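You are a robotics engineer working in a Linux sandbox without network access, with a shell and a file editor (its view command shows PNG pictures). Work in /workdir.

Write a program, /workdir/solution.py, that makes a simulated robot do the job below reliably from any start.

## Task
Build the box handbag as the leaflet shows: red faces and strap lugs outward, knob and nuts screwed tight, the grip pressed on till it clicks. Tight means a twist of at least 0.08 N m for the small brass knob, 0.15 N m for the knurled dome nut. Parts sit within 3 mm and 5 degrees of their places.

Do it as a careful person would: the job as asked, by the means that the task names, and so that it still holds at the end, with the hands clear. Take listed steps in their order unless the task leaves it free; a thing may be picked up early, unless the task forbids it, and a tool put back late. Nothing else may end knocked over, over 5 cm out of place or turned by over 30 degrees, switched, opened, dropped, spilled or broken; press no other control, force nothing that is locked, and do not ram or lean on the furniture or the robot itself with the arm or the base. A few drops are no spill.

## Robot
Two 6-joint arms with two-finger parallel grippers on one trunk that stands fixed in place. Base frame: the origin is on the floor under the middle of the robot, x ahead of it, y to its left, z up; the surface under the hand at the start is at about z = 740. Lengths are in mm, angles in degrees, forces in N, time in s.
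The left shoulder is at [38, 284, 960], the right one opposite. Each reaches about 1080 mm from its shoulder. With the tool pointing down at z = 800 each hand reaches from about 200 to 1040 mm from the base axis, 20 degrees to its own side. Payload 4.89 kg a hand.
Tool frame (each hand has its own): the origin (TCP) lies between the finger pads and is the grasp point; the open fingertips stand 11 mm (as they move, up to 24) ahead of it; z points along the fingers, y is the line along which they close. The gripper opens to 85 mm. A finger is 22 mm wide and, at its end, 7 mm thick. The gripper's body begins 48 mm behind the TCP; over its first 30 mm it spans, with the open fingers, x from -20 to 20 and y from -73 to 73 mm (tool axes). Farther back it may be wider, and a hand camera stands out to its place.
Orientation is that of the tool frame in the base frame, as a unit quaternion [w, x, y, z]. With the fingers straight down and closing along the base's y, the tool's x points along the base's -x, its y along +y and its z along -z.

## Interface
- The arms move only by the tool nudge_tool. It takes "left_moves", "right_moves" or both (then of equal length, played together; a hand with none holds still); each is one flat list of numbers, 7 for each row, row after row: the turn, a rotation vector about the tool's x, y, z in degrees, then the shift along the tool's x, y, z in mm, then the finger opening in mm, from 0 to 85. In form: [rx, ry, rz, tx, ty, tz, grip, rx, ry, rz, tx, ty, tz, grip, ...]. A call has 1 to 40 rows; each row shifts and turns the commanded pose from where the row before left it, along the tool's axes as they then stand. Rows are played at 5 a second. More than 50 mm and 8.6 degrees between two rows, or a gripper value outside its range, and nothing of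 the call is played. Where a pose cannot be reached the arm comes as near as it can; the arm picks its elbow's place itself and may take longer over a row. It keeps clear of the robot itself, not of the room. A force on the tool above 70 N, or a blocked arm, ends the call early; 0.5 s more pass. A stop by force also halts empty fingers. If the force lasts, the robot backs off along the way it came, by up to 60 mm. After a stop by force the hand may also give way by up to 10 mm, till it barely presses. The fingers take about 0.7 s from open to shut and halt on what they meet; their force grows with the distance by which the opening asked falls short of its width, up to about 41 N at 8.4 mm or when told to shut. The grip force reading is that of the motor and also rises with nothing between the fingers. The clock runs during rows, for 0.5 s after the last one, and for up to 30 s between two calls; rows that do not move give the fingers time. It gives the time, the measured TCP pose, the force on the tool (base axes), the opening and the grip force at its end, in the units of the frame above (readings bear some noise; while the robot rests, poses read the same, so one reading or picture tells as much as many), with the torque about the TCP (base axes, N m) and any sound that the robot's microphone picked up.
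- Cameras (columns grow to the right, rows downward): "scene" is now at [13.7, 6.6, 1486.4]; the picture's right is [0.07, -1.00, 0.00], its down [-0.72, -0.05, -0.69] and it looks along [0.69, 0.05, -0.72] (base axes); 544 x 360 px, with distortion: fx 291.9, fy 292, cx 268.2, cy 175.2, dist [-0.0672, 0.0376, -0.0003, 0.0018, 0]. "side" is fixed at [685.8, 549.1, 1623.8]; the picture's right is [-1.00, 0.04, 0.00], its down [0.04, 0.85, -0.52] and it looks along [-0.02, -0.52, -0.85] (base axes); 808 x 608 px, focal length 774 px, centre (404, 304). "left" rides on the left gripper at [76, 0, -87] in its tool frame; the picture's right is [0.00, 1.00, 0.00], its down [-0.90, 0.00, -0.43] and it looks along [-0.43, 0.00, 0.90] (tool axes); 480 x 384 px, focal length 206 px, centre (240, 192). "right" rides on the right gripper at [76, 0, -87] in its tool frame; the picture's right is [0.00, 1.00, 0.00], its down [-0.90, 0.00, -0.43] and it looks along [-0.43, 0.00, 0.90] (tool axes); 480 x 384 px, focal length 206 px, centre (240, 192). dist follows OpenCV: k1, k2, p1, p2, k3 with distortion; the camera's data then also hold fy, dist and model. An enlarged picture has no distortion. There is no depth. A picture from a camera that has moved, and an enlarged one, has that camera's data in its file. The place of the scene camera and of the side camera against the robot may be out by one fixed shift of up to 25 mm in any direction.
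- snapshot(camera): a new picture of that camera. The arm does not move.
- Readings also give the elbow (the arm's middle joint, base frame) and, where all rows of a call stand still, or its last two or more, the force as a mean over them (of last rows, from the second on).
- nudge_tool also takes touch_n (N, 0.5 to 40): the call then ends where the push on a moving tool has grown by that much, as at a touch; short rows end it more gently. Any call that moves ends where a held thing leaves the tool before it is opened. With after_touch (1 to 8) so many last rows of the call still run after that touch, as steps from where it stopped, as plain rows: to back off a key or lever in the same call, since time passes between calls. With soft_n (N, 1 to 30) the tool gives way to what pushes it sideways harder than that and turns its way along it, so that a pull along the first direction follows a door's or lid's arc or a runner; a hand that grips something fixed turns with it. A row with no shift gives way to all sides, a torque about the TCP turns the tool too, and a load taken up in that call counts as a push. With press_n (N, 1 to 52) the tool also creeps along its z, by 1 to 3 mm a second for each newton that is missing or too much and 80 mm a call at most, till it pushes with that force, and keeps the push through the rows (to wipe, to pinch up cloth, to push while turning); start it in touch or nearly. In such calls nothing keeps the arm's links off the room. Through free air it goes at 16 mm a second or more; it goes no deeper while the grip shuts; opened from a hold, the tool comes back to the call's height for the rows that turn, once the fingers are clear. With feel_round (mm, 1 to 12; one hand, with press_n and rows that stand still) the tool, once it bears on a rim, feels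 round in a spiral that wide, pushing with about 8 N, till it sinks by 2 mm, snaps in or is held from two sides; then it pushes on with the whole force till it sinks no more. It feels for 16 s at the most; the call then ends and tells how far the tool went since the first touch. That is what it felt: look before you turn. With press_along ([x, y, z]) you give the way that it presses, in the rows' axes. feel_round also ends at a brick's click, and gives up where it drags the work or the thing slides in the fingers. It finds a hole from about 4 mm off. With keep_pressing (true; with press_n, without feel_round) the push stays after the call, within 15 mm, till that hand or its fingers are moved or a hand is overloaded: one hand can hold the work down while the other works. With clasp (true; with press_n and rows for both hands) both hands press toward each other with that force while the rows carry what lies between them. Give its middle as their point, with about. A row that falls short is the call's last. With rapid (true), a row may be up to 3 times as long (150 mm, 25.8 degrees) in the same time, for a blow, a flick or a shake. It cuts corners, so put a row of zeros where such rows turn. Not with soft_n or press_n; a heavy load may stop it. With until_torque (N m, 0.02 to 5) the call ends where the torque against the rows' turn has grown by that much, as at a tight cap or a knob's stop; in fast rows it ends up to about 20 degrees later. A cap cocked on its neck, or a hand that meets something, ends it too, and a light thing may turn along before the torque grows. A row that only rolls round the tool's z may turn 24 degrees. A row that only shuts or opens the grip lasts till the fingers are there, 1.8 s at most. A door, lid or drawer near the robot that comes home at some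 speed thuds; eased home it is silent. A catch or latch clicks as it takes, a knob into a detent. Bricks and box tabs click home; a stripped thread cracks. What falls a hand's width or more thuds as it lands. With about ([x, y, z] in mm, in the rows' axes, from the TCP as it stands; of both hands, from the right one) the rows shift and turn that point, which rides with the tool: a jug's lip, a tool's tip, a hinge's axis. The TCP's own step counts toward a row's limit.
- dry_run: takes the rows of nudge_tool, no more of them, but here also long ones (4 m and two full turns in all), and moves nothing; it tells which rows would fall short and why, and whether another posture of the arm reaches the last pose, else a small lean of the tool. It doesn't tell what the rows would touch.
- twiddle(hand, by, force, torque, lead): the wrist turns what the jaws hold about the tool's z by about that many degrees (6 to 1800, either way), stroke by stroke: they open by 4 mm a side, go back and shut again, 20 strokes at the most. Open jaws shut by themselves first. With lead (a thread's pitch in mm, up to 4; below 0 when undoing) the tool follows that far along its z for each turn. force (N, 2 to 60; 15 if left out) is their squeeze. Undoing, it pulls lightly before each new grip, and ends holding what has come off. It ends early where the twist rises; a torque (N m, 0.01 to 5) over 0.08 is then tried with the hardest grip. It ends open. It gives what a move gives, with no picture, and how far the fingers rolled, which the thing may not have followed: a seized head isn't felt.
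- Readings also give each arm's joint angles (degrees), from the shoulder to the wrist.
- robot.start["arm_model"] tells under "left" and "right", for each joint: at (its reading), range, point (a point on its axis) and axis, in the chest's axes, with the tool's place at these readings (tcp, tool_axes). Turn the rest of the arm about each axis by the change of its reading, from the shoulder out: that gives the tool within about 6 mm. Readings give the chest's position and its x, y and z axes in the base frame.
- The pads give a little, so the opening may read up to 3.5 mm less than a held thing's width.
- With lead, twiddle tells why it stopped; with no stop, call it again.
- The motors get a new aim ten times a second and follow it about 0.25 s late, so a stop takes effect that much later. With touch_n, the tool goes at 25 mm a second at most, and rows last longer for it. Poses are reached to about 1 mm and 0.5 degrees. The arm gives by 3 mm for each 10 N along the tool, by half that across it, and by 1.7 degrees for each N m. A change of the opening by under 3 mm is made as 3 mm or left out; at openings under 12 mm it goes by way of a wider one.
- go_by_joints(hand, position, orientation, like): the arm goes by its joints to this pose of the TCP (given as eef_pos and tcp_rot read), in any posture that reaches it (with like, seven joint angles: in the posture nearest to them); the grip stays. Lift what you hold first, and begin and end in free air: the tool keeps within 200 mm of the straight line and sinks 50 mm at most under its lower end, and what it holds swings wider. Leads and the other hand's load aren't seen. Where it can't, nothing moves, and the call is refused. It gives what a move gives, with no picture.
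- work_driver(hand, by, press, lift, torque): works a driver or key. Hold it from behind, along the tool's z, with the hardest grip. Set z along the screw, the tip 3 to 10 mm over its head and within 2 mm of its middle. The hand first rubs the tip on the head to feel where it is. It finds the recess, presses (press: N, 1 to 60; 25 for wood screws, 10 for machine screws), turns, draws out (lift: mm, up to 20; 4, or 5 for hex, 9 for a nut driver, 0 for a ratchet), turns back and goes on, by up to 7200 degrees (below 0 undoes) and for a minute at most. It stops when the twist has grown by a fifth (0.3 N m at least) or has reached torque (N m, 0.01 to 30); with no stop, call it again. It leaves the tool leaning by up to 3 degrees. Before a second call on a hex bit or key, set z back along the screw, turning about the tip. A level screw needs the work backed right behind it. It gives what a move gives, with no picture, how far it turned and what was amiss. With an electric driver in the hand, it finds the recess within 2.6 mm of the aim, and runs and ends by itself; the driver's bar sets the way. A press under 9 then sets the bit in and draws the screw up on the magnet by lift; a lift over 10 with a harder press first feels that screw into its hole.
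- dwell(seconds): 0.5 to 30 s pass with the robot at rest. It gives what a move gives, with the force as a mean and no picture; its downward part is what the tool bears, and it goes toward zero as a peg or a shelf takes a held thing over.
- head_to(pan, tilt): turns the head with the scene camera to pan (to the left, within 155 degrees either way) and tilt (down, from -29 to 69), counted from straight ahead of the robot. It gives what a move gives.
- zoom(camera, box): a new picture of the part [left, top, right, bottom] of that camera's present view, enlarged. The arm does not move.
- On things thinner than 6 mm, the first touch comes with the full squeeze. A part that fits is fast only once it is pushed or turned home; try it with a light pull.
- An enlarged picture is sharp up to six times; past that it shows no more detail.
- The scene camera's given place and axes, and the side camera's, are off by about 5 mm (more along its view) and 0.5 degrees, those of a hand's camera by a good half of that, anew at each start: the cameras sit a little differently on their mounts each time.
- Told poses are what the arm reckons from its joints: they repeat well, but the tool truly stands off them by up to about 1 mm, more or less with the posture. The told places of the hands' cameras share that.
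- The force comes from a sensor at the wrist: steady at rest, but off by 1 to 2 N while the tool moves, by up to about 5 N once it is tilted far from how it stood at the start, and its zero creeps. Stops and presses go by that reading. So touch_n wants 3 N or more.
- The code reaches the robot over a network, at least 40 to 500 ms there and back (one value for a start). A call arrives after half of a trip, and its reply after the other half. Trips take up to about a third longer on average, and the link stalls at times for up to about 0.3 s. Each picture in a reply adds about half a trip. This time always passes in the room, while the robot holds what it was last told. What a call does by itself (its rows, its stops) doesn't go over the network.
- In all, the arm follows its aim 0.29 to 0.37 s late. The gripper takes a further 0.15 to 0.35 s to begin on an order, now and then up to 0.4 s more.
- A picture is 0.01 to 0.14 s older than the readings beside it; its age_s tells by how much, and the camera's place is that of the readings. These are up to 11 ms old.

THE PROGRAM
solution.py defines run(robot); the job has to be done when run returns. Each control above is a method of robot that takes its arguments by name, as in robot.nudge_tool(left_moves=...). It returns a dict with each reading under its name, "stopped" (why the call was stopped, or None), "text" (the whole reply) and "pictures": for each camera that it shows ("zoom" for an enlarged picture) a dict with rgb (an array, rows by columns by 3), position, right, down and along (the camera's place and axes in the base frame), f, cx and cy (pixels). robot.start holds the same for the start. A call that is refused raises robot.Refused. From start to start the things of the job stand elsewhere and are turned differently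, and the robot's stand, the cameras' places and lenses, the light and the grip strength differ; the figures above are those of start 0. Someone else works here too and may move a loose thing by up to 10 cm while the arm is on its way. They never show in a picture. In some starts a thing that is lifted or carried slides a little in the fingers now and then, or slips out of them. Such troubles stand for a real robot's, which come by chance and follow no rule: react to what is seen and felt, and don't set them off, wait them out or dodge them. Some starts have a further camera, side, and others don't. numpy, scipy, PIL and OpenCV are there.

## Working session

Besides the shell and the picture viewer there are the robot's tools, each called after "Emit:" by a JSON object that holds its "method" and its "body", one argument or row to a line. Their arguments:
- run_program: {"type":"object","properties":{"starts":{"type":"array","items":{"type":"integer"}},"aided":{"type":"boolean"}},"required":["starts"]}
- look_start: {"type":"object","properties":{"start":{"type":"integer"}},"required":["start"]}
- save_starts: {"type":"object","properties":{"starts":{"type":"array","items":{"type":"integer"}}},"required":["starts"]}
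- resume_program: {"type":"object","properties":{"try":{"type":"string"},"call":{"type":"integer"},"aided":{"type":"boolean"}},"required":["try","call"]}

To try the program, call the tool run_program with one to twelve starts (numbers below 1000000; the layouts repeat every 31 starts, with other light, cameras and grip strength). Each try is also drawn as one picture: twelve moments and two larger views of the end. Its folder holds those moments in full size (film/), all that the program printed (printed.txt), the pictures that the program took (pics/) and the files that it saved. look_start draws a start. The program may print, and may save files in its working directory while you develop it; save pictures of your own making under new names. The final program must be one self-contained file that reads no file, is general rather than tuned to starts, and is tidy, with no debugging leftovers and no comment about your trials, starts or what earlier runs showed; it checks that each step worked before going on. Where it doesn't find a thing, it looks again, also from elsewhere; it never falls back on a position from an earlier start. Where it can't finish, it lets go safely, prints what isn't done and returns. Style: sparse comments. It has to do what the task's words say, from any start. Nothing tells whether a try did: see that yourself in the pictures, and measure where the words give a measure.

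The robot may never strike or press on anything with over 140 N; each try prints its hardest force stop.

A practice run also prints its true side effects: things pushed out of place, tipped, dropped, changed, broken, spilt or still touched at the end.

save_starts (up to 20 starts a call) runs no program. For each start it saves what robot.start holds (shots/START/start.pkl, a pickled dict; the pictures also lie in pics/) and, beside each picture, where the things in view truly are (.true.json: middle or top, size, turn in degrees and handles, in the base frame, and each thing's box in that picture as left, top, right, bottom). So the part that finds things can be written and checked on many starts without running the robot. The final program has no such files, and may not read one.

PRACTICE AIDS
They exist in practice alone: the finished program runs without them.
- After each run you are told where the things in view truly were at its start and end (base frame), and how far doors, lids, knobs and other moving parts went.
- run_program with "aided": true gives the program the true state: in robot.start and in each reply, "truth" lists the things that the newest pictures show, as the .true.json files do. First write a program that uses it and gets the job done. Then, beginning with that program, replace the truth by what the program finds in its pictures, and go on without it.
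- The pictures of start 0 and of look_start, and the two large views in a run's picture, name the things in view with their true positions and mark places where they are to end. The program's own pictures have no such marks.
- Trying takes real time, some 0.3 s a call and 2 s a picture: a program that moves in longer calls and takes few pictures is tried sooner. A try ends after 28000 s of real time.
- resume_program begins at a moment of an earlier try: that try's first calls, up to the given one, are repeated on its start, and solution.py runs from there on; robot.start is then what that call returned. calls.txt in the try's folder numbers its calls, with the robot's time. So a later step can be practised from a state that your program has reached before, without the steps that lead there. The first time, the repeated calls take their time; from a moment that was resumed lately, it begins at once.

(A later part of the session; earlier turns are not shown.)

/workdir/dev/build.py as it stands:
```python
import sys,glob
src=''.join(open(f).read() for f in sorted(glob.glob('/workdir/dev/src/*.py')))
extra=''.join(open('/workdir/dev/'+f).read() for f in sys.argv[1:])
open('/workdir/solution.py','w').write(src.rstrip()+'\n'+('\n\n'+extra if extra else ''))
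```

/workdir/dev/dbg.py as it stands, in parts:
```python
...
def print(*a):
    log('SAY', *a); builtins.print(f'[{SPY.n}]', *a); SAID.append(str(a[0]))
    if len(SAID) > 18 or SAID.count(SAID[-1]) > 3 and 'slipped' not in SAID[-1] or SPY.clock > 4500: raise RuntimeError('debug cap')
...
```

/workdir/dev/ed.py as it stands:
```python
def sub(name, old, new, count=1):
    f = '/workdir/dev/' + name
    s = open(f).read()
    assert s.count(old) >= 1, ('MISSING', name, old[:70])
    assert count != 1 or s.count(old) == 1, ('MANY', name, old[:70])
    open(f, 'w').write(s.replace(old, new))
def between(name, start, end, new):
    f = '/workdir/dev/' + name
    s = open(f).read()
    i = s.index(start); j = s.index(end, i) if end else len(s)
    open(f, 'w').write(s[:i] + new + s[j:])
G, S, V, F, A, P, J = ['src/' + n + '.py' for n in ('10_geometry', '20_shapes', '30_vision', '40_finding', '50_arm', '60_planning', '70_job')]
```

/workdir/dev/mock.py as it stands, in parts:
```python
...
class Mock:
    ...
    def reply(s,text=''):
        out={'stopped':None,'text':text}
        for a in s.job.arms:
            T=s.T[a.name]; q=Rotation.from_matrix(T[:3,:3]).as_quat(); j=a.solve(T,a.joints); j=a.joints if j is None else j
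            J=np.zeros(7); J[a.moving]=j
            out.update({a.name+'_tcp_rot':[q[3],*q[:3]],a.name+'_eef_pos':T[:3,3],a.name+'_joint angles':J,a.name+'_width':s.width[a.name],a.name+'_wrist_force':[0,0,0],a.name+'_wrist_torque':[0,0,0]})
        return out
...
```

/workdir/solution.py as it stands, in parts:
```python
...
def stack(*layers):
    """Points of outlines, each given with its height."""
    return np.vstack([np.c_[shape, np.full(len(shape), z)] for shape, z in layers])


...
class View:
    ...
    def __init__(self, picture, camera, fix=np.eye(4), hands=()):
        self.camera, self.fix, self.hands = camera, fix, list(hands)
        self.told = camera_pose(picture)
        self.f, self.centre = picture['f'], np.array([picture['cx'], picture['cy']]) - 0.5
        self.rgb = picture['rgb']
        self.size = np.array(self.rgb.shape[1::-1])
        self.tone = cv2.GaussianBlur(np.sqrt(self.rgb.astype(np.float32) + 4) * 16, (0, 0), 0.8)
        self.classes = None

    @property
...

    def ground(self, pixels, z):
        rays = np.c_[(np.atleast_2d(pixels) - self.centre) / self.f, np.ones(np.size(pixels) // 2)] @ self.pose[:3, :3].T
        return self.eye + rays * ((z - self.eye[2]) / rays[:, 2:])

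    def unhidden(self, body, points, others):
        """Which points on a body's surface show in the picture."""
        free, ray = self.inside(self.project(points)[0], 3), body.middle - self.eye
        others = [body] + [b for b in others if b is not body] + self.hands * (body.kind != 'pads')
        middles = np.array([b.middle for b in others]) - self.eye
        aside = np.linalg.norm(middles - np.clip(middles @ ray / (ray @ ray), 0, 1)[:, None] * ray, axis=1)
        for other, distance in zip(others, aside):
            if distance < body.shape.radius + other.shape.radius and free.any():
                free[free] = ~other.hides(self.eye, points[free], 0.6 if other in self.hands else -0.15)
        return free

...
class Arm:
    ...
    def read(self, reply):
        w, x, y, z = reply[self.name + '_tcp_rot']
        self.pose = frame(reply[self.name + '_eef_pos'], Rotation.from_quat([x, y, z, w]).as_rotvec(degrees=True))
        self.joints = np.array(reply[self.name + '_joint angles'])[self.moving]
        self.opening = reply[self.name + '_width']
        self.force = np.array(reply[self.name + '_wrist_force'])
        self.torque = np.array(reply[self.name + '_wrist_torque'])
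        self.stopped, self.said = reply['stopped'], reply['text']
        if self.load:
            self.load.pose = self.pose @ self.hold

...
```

```bash
cd /workdir; cat dev/dbg.py; ls runs | tail -15; ls runs/024_start0
```

```text
import pickle, time, traceback, builtins
np.set_printoptions(suppress=True, precision=2, linewidth=250)
LOG = open('log.txt', 'w'); T0 = time.time(); SAID = []
class Spy:
    def __init__(self, robot):
        self.z, self.r, self.start, self.n, self.clock, self.truth = int('zoom' in robot.start.get('pictures', {})), robot, robot.start, 0, 0, []
        self.Refused = robot.Refused
        self.seen = {}; self.note(robot.start)
    def note(self, out):
        for t in out.get('truth', []): self.seen[t['name'], tuple(np.round(np.array(t['centre']) / 4))] = t
    def __getattr__(self, name):
        def call(**k):
            out = getattr(self.r, name)(**k)
            self.n += 1
            self.z += name == 'zoom'
            self.clock = out.get('clock', self.clock)
            if 'truth' in out: self.truth = out['truth']; self.note(out)
            if name not in ('zoom', 'snapshot'):
                h = k.get('hand') or ('left' if 'left_moves' in k else 'right')
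                mv = k.get(h + '_moves', [])
                opts = {a: b for a, b in k.items() if not a.endswith('_moves') and a != 'hand'}
                extra = [l for l in out['text'].split('\n') if not l.startswith(('left_', 'right_', 'clock', 'chest', 'head pan', 'left joints', 'right joints'))]
                log(' ', name[:5], h[0], len(mv) // 7, opts or '', out[h + '_eef_pos'], 'F', out[h + '_wrist_force'], 'T', out[h + '_wrist_torque'], 'w', out[h + '_width'], 'j', out[h + '_joint angles'][-1], ' '.join(extra)[:400])
            return out
        return call
SPY = None
def log(*a):
    builtins.print(f'[{SPY.n} {SPY.clock:.0f} w{time.time() - T0:.0f} c{time.process_time():.0f}]' if SPY else '', *a, file=LOG, flush=True)
def print(*a):
    log('SAY', *a); builtins.print(f'[{SPY.n}]', *a); SAID.append(str(a[0]))
    if len(SAID) > 18 or SAID.count(SAID[-1]) > 3 and 'slipped' not in SAID[-1] or SPY.clock > 4500: raise RuntimeError('debug cap')
def six(T): return np.r_[T[:3, 3], turn_of(T)]
FITS, STATES = [], {}
_view = View.__init__
def _init(self, *a, **k):
    _view(self, *a, **k); self.n = SPY.z
View.__init__ = _init
def packb(b): return (b.kind, b.pose.copy(), 2 * np.abs(b.shape.solids[4].points[:, 1]).min() if b.kind == 'gripper' else 0)
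def packv(v): return dict(n=v.n, told=v.told, f=v.f, centre=v.centre, camera=v.camera, fix=v.fix.copy(), hands=[packb(h) for h in v.hands])
def record(who, bodies, views, others, before, r, k={}):
    FITS.append(dict(who=who, n=SPY.n, before=before, views=[packv(v) for v in views], others=[packb(b) for b in others if b not in bodies and b.kind != 'walls'], k=k,
                     after=[packb(b) for b in bodies], agree=r, fixes=[v.fix.copy() for v in views]))
    ax = k.get('axes'); B, A = before[0][1], bodies[0].pose
    ax = frame(apply(B, bodies[0].shape.middle)) if ax is None else ax
    log(f'FIT{len(FITS) - 1}', who, bodies[0].kind, round(r, 2), 'moved', six(inv(ax) @ A @ inv(B) @ ax), 'mid', bodies[0].middle, 'tilt', round(angle(A[:3, 2], Z)))
def caller():
    return [f.name for f in traceback.extract_stack(limit=5)[:-2] if f.name[0] != '<'][-1]
_fit, _settle = fit, settle
def fit(bodies, views, others=(), *a, **k):
    who, before = caller(), [packb(b) for b in bodies]
    r = _fit(bodies, views, others, *a, **k)
    if who not in ('settle', 'refit', 'swing', 'shift_of'): record(who, bodies, views, others, before, r, k)
    return r
def settle(part, views, others, *a, **k):
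    who, before = caller(), [packb(part)]
    r = _settle(part, views, others, *a, **k)
    if who != 'judge': record(who, [part], views, others, before, r)
    return r
NAMES = {'walnut bag end': 'end', 'badge leather panel': 'badge', 'pocket leather panel': 'pocket', 'cream divider': 'divider', 'walnut bag rim': 'rim', 'leather bag top': 'top', 'strap lug': 'lug', 'black collar': 'collar', 'brass bag handle': 'handle', 'small brass knob': 'knob', 'black leather grip': 'grip', 'knurled dome nut': 'nut'}
def from_truth(t):
    kind = NAMES[t['name']]
    yaw = t['yaw'] + (180 if kind in ('badge', 'pocket') else 0)
    if kind in ROUND: yaw = 0
    return Body(kind, frame(t['centre'], (0, 0, yaw)) @ frame(-shape_of(kind).middle))
def save():
    pickle.dump(FITS, open('fits.pkl', 'wb')); pickle.dump(STATES, open('states.pkl', 'wb'))
def state(job):
    return dict(board=job.board.pose, base=job.base.pose, leaflet=job.leaflet.pose, loose=[(b.kind, b.pose) for b in job.loose], built=[(s.pose, s.body and s.body.pose) for s in job.seats],
                fix=[a.fix for a in job.arms], head=job.head.fix, asked=[a.asked for a in job.arms])
def truths(kind): return [(t['centre'], t['yaw'], t['tilt']) for t in SPY.truth if NAMES.get(t['name']) == kind]
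def traced(name):
    f = getattr(Job, name)
    def g(self, *a, **k):
        if name in ('take', 'put_down', 'hand_over', 'mount', 'push'): log('DO', name, a[0].name, *[x.kind if hasattr(x, 'kind') else six(x.pose if hasattr(x, 'pose') else x).round() if hasattr(x, 'pose') or np.ndim(x) == 2 else x for x in a[1:]])
        if name in ('advance', 'survey') and self.leaflet and not any(arm.load for arm in self.arms):
            STATES[SPY.n] = state(self); log('STEP', a[0].kind if name == 'advance' else 'survey'); save()
        if name == 'take_stock': FITS.append(dict(who='stock', n=SPY.n, views=[packv(v) for v in a[0].views], others=[packb(b) for b in a[0].known], before=[packb(b) for b in self.loose])); mine = FITS[-1]; t0 = time.time()
        r = f(self, *a, **k)
        if name == 'take_stock':
            mine.update(after=[packb(b) for b in self.loose], fixes=[v.fix for v in a[0].views], agree=0)
            log(f'STOCK FIT{len(FITS) - 1}', f'{time.time() - t0:.0f}s missing', self.missing(), ' '.join(f'{b.kind}{b.middle.round().astype(int).tolist()}t{angle(b.pose[:3, 2], Z):.0f}' for b in self.loose).replace(', ', ','))
        elif name == 'measure_hold':
            log(name, round(r, 2), 'hold', six(a[0].hold @ a[0].grasp.pose))
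            if FITS: FITS.append(dict(FITS[-1], who='hold', after=[packb(a[0].load)], agree=r))
        elif name in ('seated', 'inspect'): log(name, r, 'TRUTH', truths(a[1].kind))
        elif name == 'swing': log(name, round(r[0], 1), r[1], 'TRUTH', truths('lug'))
        elif name in ('rescue', 'straighten', 'slacken', 'shove', 'mistaken'): log(name, bool(r))
        elif name == 'shift_of':
            B = [b.at(r @ b.pose) for b in a[0]]; record('shift', B, a[1], [b for b in self.bag if b not in a[0]], [packb(b) for b in a[0]], 0)
        elif r is not None: log(name, np.round(r, 2))
        return r
    setattr(Job, name, g)
for name in ('measure_hold', 'lower', 'take', 'put_down', 'hand_over', 'mount', 'advance', 'survey', 'take_stock', 'seated', 'inspect', 'swing', 'straighten', 'twist', 'rescue', 'push', 'slacken', 'shove', 'mistaken', 'shift_of'): traced(name)

def restore(robot, run, call):
    S = pickle.load(open(f'/workdir/runs/{run}/states.pkl', 'rb'))[call]
    robot.start = pickle.load(open(f'/workdir/runs/{run}/start.pkl', 'rb'))
    robot.n = call
    def find_bag(job):
        job.set_board(S['board'])
        job.base, job.leaflet = [Body(k, S[k]) for k in ('base', 'leaflet')]
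        job.loose = [Body(*b) for b in S['loose']]
        for s, (pose, at) in zip(job.seats, S['built']):
            s.pose, s.body = pose, None if at is None else Body(s.kind, at)
        job.head.fix = S['head']
        r = robot.dwell(seconds=0.5)
        for a, fix, asked in zip(job.arms, S['fix'], S['asked']):
            a.fix, a.asked = fix, asked
            a.read(r); a.aim = a.pose
        return 'resume'
    Job.find_bag, survey = find_bag, Job.survey
    Job.survey = lambda self, views=(): survey(self) if views != 'resume' or RESUME[2:] else None
DROPS, _mount = [], Job.mount
def mount(self, arm, seat, pose):
    for k, (kind, share) in enumerate(DROPS):
        if kind == seat.kind:
            del DROPS[k]
            seat.pose = pose
            over = raised(self.place_of(seat), seat.entry + 22) @ inv(arm.hold)
            self.carry(arm, frame(share) @ over)
            log('SAY practice drop', kind); arm.fingers(arm.grasp.width + 14)
            arm.load.lost, arm.load = True, None
            raise Trouble(f'the {kind} slipped (practice)')
    _mount(self, arm, seat, pose)
Job.mount = mount
_advance = Job.advance
def advance(self, seat):
    for k, (kind, turn) in enumerate(DROPS):
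        if kind == 'swing' and seat.kind == 'nut' and np.sign(seat.pose[0, 3]) == turn[0]:
            del DROPS[k]
            lug = [s for s in self.seats if s.kind == 'lug' and s.pose[0, 3] == seat.pose[0, 3]][0]
            tool = self.place_of(lug) @ frame(turn=(0, 0, turn[1])) @ Grasp(-Y, 22, np.array((24, 0, 2)), -Z, 5, 0).pose
            arm = max(self.arms, key=lambda arm: (reaches(arm, tool, self.things()), arm.side * seat.pose[0, 3]))
            arm.asked = 56.0; self.travel(arm, backed(tool, 65)); arm.go(backed(tool, 40)); arm.move(tool, step=5, touch_n=5)
            arm.fingers(12); arm.fingers(34); arm.go(backed(arm.pose, 65), step=15); log('SAY practice swing')
            break
    _advance(self, seat)
Job.advance = advance
def which(start):
    for s in PRACTICE:
        try: other = pickle.load(open(f'/workdir/shots/{s}/start.pkl', 'rb'))
        except OSError: continue
        if np.allclose(other['right_eef_pos'] + other['left_eef_pos'], start['right_eef_pos'] + start['left_eef_pos'], atol=0.5): return s
_run = run
def run(robot):
    global SPY
    SPY = Spy(robot)
    if RESUME: restore(SPY, *RESUME[:2])
    DROPS.extend(PRACTICE.get(which(SPY.start), [])); log('DROPS', DROPS)
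    pickle.dump(SPY.start, open('start.pkl', 'wb'))
    try: _run(SPY)
    except Exception as e: builtins.print(SPY.n, repr(e)); log(traceback.format_exc())
    save()
PRACTICE = {9: [('badge', (-45, 0, 0))], 0: [('swing', (1, 9))], 3: [('swing', (-1, -9))]}
RESUME = None
023_start18
023_start4
023_start5
023_start7
023_start9
024_start0
024_start11
024_start14
024_start16
024_start17
024_start19
024_start3
024_start4
024_start7
024_start9
calls.txt
film
film.png
fits.pkl
log.txt
pics
printed.txt
solution.py
start.pkl
states.pkl
```

```bash
cd /workdir; export OMP_NUM_THREADS=1 OPENBLAS_NUM_THREADS=1; python3 dev/build.py; python3 -c "import solution" && wc solution.py; awk 'length>130{n++} END{print n" lines over 130"}' solution.py; grep -n "open(\|pickle\|truth\|print(" solution.py; python3 - <<'E'
import ast,re
src=open('/workdir/solution.py').read(); t=ast.parse(src)
names=[n.name for n in ast.walk(t) if isinstance(n,(ast.FunctionDef,ast.ClassDef))]
names+=[x.id for n in t.body if isinstance(n,ast.Assign) for tt in n.targets for x in ast.walk(tt) if isinstance(x,ast.Name)]
print('used once:',[n for n in set(names) if len(re.findall(r'\b'+n+r'\b',src))<2 and not n.endswith('_shape')])
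attrs={n.attr for n in ast.walk(t) if isinstance(n,ast.Attribute) and isinstance(n.ctx,ast.Store)}
loads={n.attr for n in ast.walk(t) if isinstance(n,ast.Attribute) and isinstance(n.ctx,ast.Load)}
print('stored only:',attrs-loads)
print('methods never loaded:',[f.name for c in t.body if isinstance(c,ast.ClassDef) for f in c.body if isinstance(f,ast.FunctionDef) and f.name not in loads and not f.name.startswith('__')])
for f in ast.walk(t):
    if isinstance(f,ast.FunctionDef):
        st={n.id for n in ast.walk(f) if isinstance(n,ast.Name) and isinstance(n.ctx,ast.Store)}|{a.arg for a in f.args.args}
        ld={n.id for n in ast.walk(f) if isinstance(n,ast.Name) and isinstance(n.ctx,ast.Load)}
        if st-ld-{'_','self'}: print(f.name,st-ld-{'_','self'})
E
```

```text
  2073  13471 108823 solution.py
6 lines over 130
2039:                print(trouble)
2061:                print(trouble)
2071:            print(trouble)
2073:    print('Not done: ' + ', '.join(undone) if undone else 'The handbag is built.')
used once: ['run']
stored only: {'force', 'classes', 'torque'}
methods never loaded: ['ground']
```

```bash
cd /workdir; export OMP_NUM_THREADS=1 OPENBLAS_NUM_THREADS=1; python3 - <<'E'
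exec(open('dev/ed.py').read())
sub(V,"        self.classes = None\n","")
between(V,"    def ground(self, pixels, z):","    def unhidden","")
sub(A,"""        self.force = np.array(reply[self.name + '_wrist_force'])
        self.torque = np.array(reply[self.name + '_wrist_torque'])
""","")
E
python3 dev/build.py; awk 'length>125{print NR": "length": "$0}' solution.py; grep -n "^# ---" -B3 solution.py | head -60
```

```text
286: 127:                  + [Solid(lathe([(2.95, 16), (2.95, ROD_TOP - 2)], x), BRASS, creases=False) for x in (-ROD_X, ROD_X)], step=2)
360: 128:     back = stack((outline(56, 18, 2), 11.3), (outline(56, 18, 2), 14), (outline(55, 17, 1.5), 15.4), (outline(52, 14, 0.5), 16))
558: 129:             pairs = [(body, view) for view in views for body in bodies + [Body('pads', view.hands[0].pose) for _ in range(pads)]]
615: 136:                             [(0.55, -0.06, 0.06), (0.22, 0.06, 0.035)], [(-0.22, 0.125, -0.015), (0.3, 0.04, 0.03)]]).transpose(1, 0, 2)
644: 128:             depth = solid.hit(apply(back, self.view.eye), apply(back, self.view.eye + self.rays[window]), 3.0 if blind else 0.3)
720: 130:             cast = np.median(np.vstack([s.shades[s.material == m][::7] - SHADES[m] for s in sheets for m in (MAT, PINE)]), axis=0)
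739: 128:                 facing = np.maximum(np.einsum('nkd,nd->nk', normals[near], unit(sheet.view.eye - points[near].mean(axis=1))), 0)
855: 130:             best = max(([row[i] for row, i in zip(options, order)] for order in itertools.permutations(range(len(kinds) + 3), 3)),
1070: 128:     return [(Y, 4, spots((0, 20, -20), 0, z), (depth,)), (Z, height, spots((40, -40, 60, -60, 15, -15), 0, height / 2), (0.8,))]
1111: 129:         hands = (gripper(self.pose, max(self.width - 4, 0)), gripper(self.pose, self.width + 4), gripper(self.approach, opening))
1138: 126:             found += [Grasp(sign * closing, width, np.array(spot), toward, depth, 2 * i + 3 * j + 6 * k * (kind not in ROUND))
1148: 129:     opposite = (shape.normal @ shape.normal.T < -0.98) & (width > 3) & (width < 77) & ((apart ** 2).sum(axis=2) < width ** 2 + 9)
1175: 126:     best, shut = (-99.0, width), min(5 * clearance([gripper(pose, width)], ground), clearance([gripper(pose, width)], others))
1310: 130:             if any(j is None for j in joints) or abs(joints[0][5]) >= best[0] or seat.kind in SCREWED and abs(joints[0][5]) > 110:
1328: 133:         grid.sort(key=lambda T: np.linalg.norm(T[:3, 3] - part.middle) + 0.5 * abs(T[1, 3] - 100 * arm.side) + 2 * max(T[0, 3], 650))
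1364: 131:         for arm, grasp, opening in self.takes(part, lambda g: g.upright and abs(g.pose[:3, 1] @ across) > 0.99, self.things(part)):
1378: 137:             if len(rear) and clearance(moved, things) > least and moved[-1].middle[0] < 850 and any(self.takes(moved[-1], None, things)):
1383: 131:                             and clearance([gripper(frame(d * ahead) @ tool, 0) for d in range(0, length + 11, 15)], things) > 1.5):
1392: 126:         turn[:3, :3] = np.array([-Z, -giver.side * Y, np.cross(Z, giver.side * Y)]).T @ [down, across, np.cross(down, across)]
1417: 129:     """The likeliest of these offsets for an opening. A clue tells whether it lies within a reach of one, and with what doubt."""
1577: 129:         options = look_alikes(part, [part.kind] + kinds * (part.kind in SCREWED))[:1 if part.kind in PANELS + ('top',) else None]
1586: 129:         return best.kind == part.kind and np.linalg.norm(part.middle - before.middle) < 8 and gap(part.pose, before.pose)[1] < 10
1686: 128:         return frame(np.mean(ends, axis=0), (0, 0, np.degrees(np.arctan2(along[1], along[0])))) @ frame(turn=turn_of(seat.pose))
1728: 126:             tilted = [raised(pose, seat.entry + h) @ frame((82 + x, 0, 0), (0, pitch, 0)) @ frame((-82, 0, 0)) @ inv(arm.hold)
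1844: 126:         views = [arm.look(apply(self.base.pose, box((x - 30, x + 30), (-30, 30), (80, ROD_TOP))), 5) for x in (-ROD_X, ROD_X)]
1863: 136:         scores = [fit([b], views, self.things(seat.body), reaches=(2.5, 1.5, 0.8, 0.5, 0.3), spread=(0.5, 0.5, 0, 0, 2, 8), axes=b.pose)
1902: 128:         """Counts a part as built in if the views show it in its seat, or if it was felt to be fast and they leave that open."""
1938: 128:         for taken in sorted(choice, key=lambda g: g.cost + 10 * (not g.upright) + abs(angle(g.toward, grasp.toward) - 90) / 10):
1960: 130:         for depth, wanted in itertools.product(range(detours), (lambda g: abs(g.toward[2]) < 0.72, lambda g: g.toward[2] > 0.72)):
11-X, Y, Z = np.eye(3)
12-
13-
14:# ---------------------------------------------------------------- geometry
--
237-    return enough
238-
239-
240:# ---------------------------------------------------------------- the kit
--
435-    return Body('gripper', pose, gripper_shape(int(round(opening))))
436-
437-
438:# ---------------------------------------------------------------- pictures
--
588-
589-
590-
591:# ---------------------------------------------------------------- finding things
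--
855-            best = max(([row[i] for row, i in zip(options, order)] for order in itertools.permutations(range(len(kinds) + 3), 3)),
856-                       key=lambda choice: sum(score for score, _ in choice))
857-        return [b for _, b in best if b]
858:# ---------------------------------------------------------------- the arms
--
1056-
1057-
1058-
1059:# ---------------------------------------------------------------- planning
--
1401-        return None
1402-
1403-
1404:# ---------------------------------------------------------------- the job
```

```bash
cd /workdir; cat > dev/build.py <<'E'
import sys,glob
src='\n\n\n'.join(open(f).read().strip('\n') for f in sorted(glob.glob('/workdir/dev/src/*.py')))
extra=''.join(open('/workdir/dev/'+f).read() for f in sys.argv[1:])
open('/workdir/solution.py','w').write(src.rstrip()+'\n'+('\n\n'+extra if extra else ''))
E
python3 dev/build.py; cp solution.py /tmp/before_wrap.py; awk 'length>120' solution.py | wc -l; python3 - <<'E'
import glob,tokenize,io,ast
LIM=120
def wrap(line):
    # break at the last comma or keyword inside the outermost possible bracket
    toks=[]
    try:
        for t in tokenize.generate_tokens(io.StringIO(line.lstrip()+'\n').readline): toks.append(t)
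    except Exception: pass
    ind=len(line)-len(line.lstrip()); stack=[]; opts=[]
    for k,t in enumerate(toks):
        c=t.start[1]+ind
        if t.type==tokenize.OP and t.string in '([{': stack.append(c+1)
        elif t.type==tokenize.OP and t.string in ')]}':
            if stack: stack.pop()
        elif stack:
            if t.string==',': opts.append((len(stack),0,c+1,stack[-1]))
            elif t.string in('for','if','and','or'): opts.append((len(stack),-1,c-1,stack[-1]))
    good=[o for o in opts if o[2]<=LIM and o[3]+len(line[o[2]:].strip())<=LIM and len(line[o[2]:].strip())>8]
    if not good: return None
    d,_,c,col=min(good,key=lambda o:(o[0],o[1],-o[2]))
    return line[:c].rstrip()+'\n'+' '*col+line[c:].strip()
for f in sorted(glob.glob('/workdir/dev/src/*.py')):
    src=open(f).read(); out=[]
    for l in src.split('\n'):
        if len(l)>LIM:
            w=None if '"""' in l else wrap(l)
            print('----\n'+(w or 'MANUAL '+f[-14:]+'\n'+l))
        out.append(l)
E
```

```text
65
----
    return stack(*[(outline(length - 2 * a, width - 2 * a, radius - a), z) for a, b in insets
                   for z in (z0 + b, z1 - b)])
----
        wires = np.vstack([np.linspace(a, b, 2 + int(np.linalg.norm(b - a) / 3)) for s in solids
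                           for a, b, *_ in s.edges])
----
                 + [Solid(lathe([(2.95, 16), (2.95, ROD_TOP - 2)], x), BRASS, creases=False)
                    for x in (-ROD_X, ROD_X)], step=2)
----
    solids = [Solid(prism(outline(15.3, 58, 2, 2.15), 0, 82), WALNUT),
              Solid(box((9.8, 10.2), (-22, 22), (6.4, 75.6)), RED)]
----
    back = stack((outline(56, 18, 2), 11.3), (outline(56, 18, 2), 14), (outline(55, 17, 1.5), 15.4),
                 (outline(52, 14, 0.5), 16))
----
        slope = sum(cv2.remap(s, places, None, cv2.INTER_LINEAR) * across[some, k, None, None]
                    for k, s in enumerate(slopes))
----
MANUAL c/30_vision.py
        """For edge samples: their direction across in the picture, and how far (mm) the likeliest edge lies that way."""
----
def fit(bodies, views, others=(), search=0, reaches=(3, 2, 1.2, 0.7, 0.4), spread=FREE, axes=None, cameras=None,
        pads=False):
----
MANUAL c/30_vision.py
    `cameras` names the cameras whose mounts are fitted too, each with its spread; with `pads`, also to the open fingers."""
----
            pairs = [(body, view) for view in views
                     for body in bodies + [Body('pads', view.hands[0].pose) for _ in range(pads)]]
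----
                            [(0.55, -0.06, 0.06), (0.22, 0.06, 0.035)], [(-0.22, 0.125, -0.015),
                                                                         (0.3, 0.04, 0.03)]]).transpose(1, 0, 2)
----
MANUAL /40_finding.py
    """A view at half size, with the depth and the material that each pixel should show; no depth where that is unknown."""
----
        self.rays = np.float32(np.dstack([(pixels - view.centre) / view.f,
                                          np.ones(small.shape[:2])]) @ view.pose[:3, :3].T)
----
            depth = solid.hit(apply(back, self.view.eye), apply(back, self.view.eye + self.rays[window]), 3.0
                              if blind else 0.3)
----
MANUAL /40_finding.py
        """Which points show, and how much (-1 to 1) their pixels speak for these materials and against the expected ones."""
----
    turns += [(90, 0, 0), (-90, 0, 0)] * (part.kind in ROUND + ('grip',)) + [(0, 90, 0),
                                                                             (0, -90, 0)] * (part.kind in ROUND)
----
            cast = np.median(np.vstack([s.shades[s.material == m][::7] - SHADES[m] for s in sheets
                                        for m in (MAT, PINE)]), axis=0)
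----
                facing = np.maximum(np.einsum('nkd,nd->nk', normals[near],
                                              unit(sheet.view.eye - points[near].mean(axis=1))), 0)
----
MANUAL /40_finding.py
        """Random poses within reach that bring a point of the shape onto a pixel of its colour that nothing explains."""
----
        poses[:, :3,
              :3] = Rotation.from_rotvec(self.random.uniform(0, 7, (count, 1)) * Z).as_matrix() @ poses[:, :3, :3]
----
                options.append([max(((self.judge(b, neighbours), b) for b in pair), key=lambda o: o[0])
                                for pair in panels])
----
            best = max(([row[i] for row, i in zip(options, order)]
                        for order in itertools.permutations(range(len(kinds) + 3), 3)),
----
MANUAL /src/50_arm.py
            self.aim = self.pose if self.stopped or distance > 1.5 or turn > 0.6 else rigid(0.6 * self.aim + 0.4 * self.pose)
----
    return [(Y, 4, spots((0, 20, -20), 0, z), (depth,)),
            (Z, height, spots((40, -40, 60, -60, 15, -15), 0, height / 2), (0.8,))]
----
        self.pose[:3] = np.array([np.cross(closing, toward), closing, toward,
                                  spot + (depth - fingertip(width)) * toward]).T
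----
        hands = (gripper(self.pose, max(self.width - 4, 0)), gripper(self.pose, self.width + 4),
                 gripper(self.approach, opening))
----
    return unit(up * (1, 1,
                      0)) if kind in ROUND and abs(up[2]) < np.hypot(*up[:2]) else np.eye(3)[axis] * np.sign(up[axis])
----
            found += [Grasp(sign * closing, width, np.array(spot), toward, depth,
                            2 * i + 3 * j + 6 * k * (kind not in ROUND))
----
MANUAL 60_planning.py
    opposite = (shape.normal @ shape.normal.T < -0.98) & (width > 3) & (width < 77) & ((apart ** 2).sum(axis=2) < width ** 2 + 9)
----
    best, shut = (-99.0, width), min(5 * clearance([gripper(pose, width)], ground),
                                     clearance([gripper(pose, width)], others))
----
            Seat('handle', (0, 0, 120), 0, ROD_TOP - 120), *pair('nut', 124), Seat('grip', (0, 0, 169), 0, 11,
                                                                                   'handle')]
----
        self.walls, self.table, self.board, self.base = [Body(kind, pose)
                                                         for kind in ('walls', 'table', 'board', 'base')]
----
        return [b for b in [self.walls, self.table, self.board, self.leaflet, *self.bag, *self.loose] if b
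                and b not in but]
----
            if any(j is None
                   for j in joints) or abs(joints[0][5]) >= best[0] or seat.kind in SCREWED and abs(joints[0][5]) > 110:
----
MANUAL 60_planning.py
        grid.sort(key=lambda T: np.linalg.norm(T[:3, 3] - part.middle) + 0.5 * abs(T[1, 3] - 100 * arm.side) + 2 * max(T[0, 3], 650))
----
MANUAL 60_planning.py
        """A way (arm, grasp, opening) to take a part that stands on its seat, with the fingers closing across the bag."""
----
        for arm, grasp, opening in self.takes(part, lambda g: g.upright
                                              and abs(g.pose[:3, 1] @ across) > 0.99, self.things(part)):
----
MANUAL 60_planning.py
            if len(rear) and clearance(moved, things) > least and moved[-1].middle[0] < 850 and any(self.takes(moved[-1], None, things)):
----
                    tool = pointing(point - 18 * ahead - 3 * Z, random.uniform(0, 360),
                                    (*random.uniform(-lean, lean, 2), 0))
----
                            and clearance([gripper(frame(d * ahead) @ tool, 0) for d in range(0, length + 11, 15)],
                                          things) > 1.5):
----
        turn[:3, :3] = np.array([-Z, -giver.side * Y, np.cross(Z, giver.side * Y)]).T @ [down, across,
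                                                                                         np.cross(down, across)]
----
MANUAL /src/70_job.py
    """The likeliest of these offsets for an opening. A clue tells whether it lies within a reach of one, and with what doubt."""
----
MANUAL /src/70_job.py
        """Checks where the loose parts lie and looks for the missing ones, from more sides as long as they are wanted."""
----
MANUAL /src/70_job.py
        """Measures a part from two places, the last of them right behind the tool pose; True unless it lay otherwise."""
----
        kinds = [kind for kind in SCREWED if kind != part.kind
                 and any(s.kind == kind and not s.body for s in self.seats)]
----
MANUAL /src/70_job.py
        options = look_alikes(part, [part.kind] + kinds * (part.kind in SCREWED))[:1 if part.kind in PANELS + ('top',) else None]
----
        return best.kind == part.kind and np.linalg.norm(part.middle - before.middle) < 8 and gap(part.pose,
                                                                                                  before.pose)[1] < 10
----
            for slide, pitch in itertools.product((0, 3, 6, 9, 13),
                                                  (0, -4, 4, -9, 9)) if part.shape.radius > 25 else ():
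----
        return frame(np.mean(ends, axis=0),
                     (0, 0, np.degrees(np.arctan2(along[1], along[0])))) @ frame(turn=turn_of(seat.pose))
----
MANUAL /src/70_job.py
        """How the bag has moved within the play of its jig, as these parts of it appear; not at all if they hardly show."""
----
                              if room(arm, T, arm.opening, self.things(part),
                                      load=[part.at(T @ arm.hold)]) > 11), over))
----
MANUAL /src/70_job.py
        A panel goes into its slots one corner first. Long parts are lowered more gently, as they turn in the fingers."""
----
            tilted = [raised(pose, seat.entry + h) @ frame((82 + x, 0, 0),
                                                           (0, pitch, 0)) @ frame((-82, 0, 0)) @ inv(arm.hold)
----
        offsets = np.array(list(itertools.product([0]
                                                  if seat.kind == 'grip' else steps, steps))) @ self.base.pose[:2, :2].T
----
                clues += [(tried, 1.3, True, 0.2),
                          (tried, 0.5, False, 0.07)] if entered else [(tried, 1.3, False, 0.07)]
----
MANUAL /src/70_job.py
        """Looks whether a part sits, and where the bag now stands: the base has play in its jig, each part on its rods."""
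----
        views = [arm.look(apply(self.base.pose, box((x - 30, x + 30), (-30, 30), (80, ROD_TOP))), 5)
                 for x in (-ROD_X, ROD_X)]
----
        scores = [fit([b], views, self.things(seat.body), reaches=(2.5, 1.5, 0.8, 0.5, 0.3),
                      spread=(0.5, 0.5, 0, 0, 2, 8), axes=b.pose)
----
MANUAL /src/70_job.py
        """Counts a part as built in if the views show it in its seat, or if it was felt to be fast and they leave that open."""
----
        scores = [fit([b], views, self.things(part), reaches=(2, 1.2, 0.7, 0.5), spread=(2, 2, 2, 2, 2, 2))
                  for b in trials]
----
        for taken in sorted(choice,
                            key=lambda g: g.cost + 10 * (not g.upright) + abs(angle(g.toward, grasp.toward) - 90) / 10):
----
        for depth, wanted in itertools.product(range(detours),
                                               (lambda g: abs(g.toward[2]) < 0.72, lambda g: g.toward[2] > 0.72)):
----
        for arm, grasp, opening in itertools.islice(self.takes(part, None, self.things(part),
                                                               odd_grasps(part.kind)), 30):
----
        return [b for b in self.loose if b is not part
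                and clearance(lifted, [b]) < min(-1.5, clearance([part], [b]) - 0.5)]
----
        parts = sorted((p for p in self.loose if p.kind == seat.kind),
                       key=lambda p: gap(p.pose, self.place_of(seat))[0])
```

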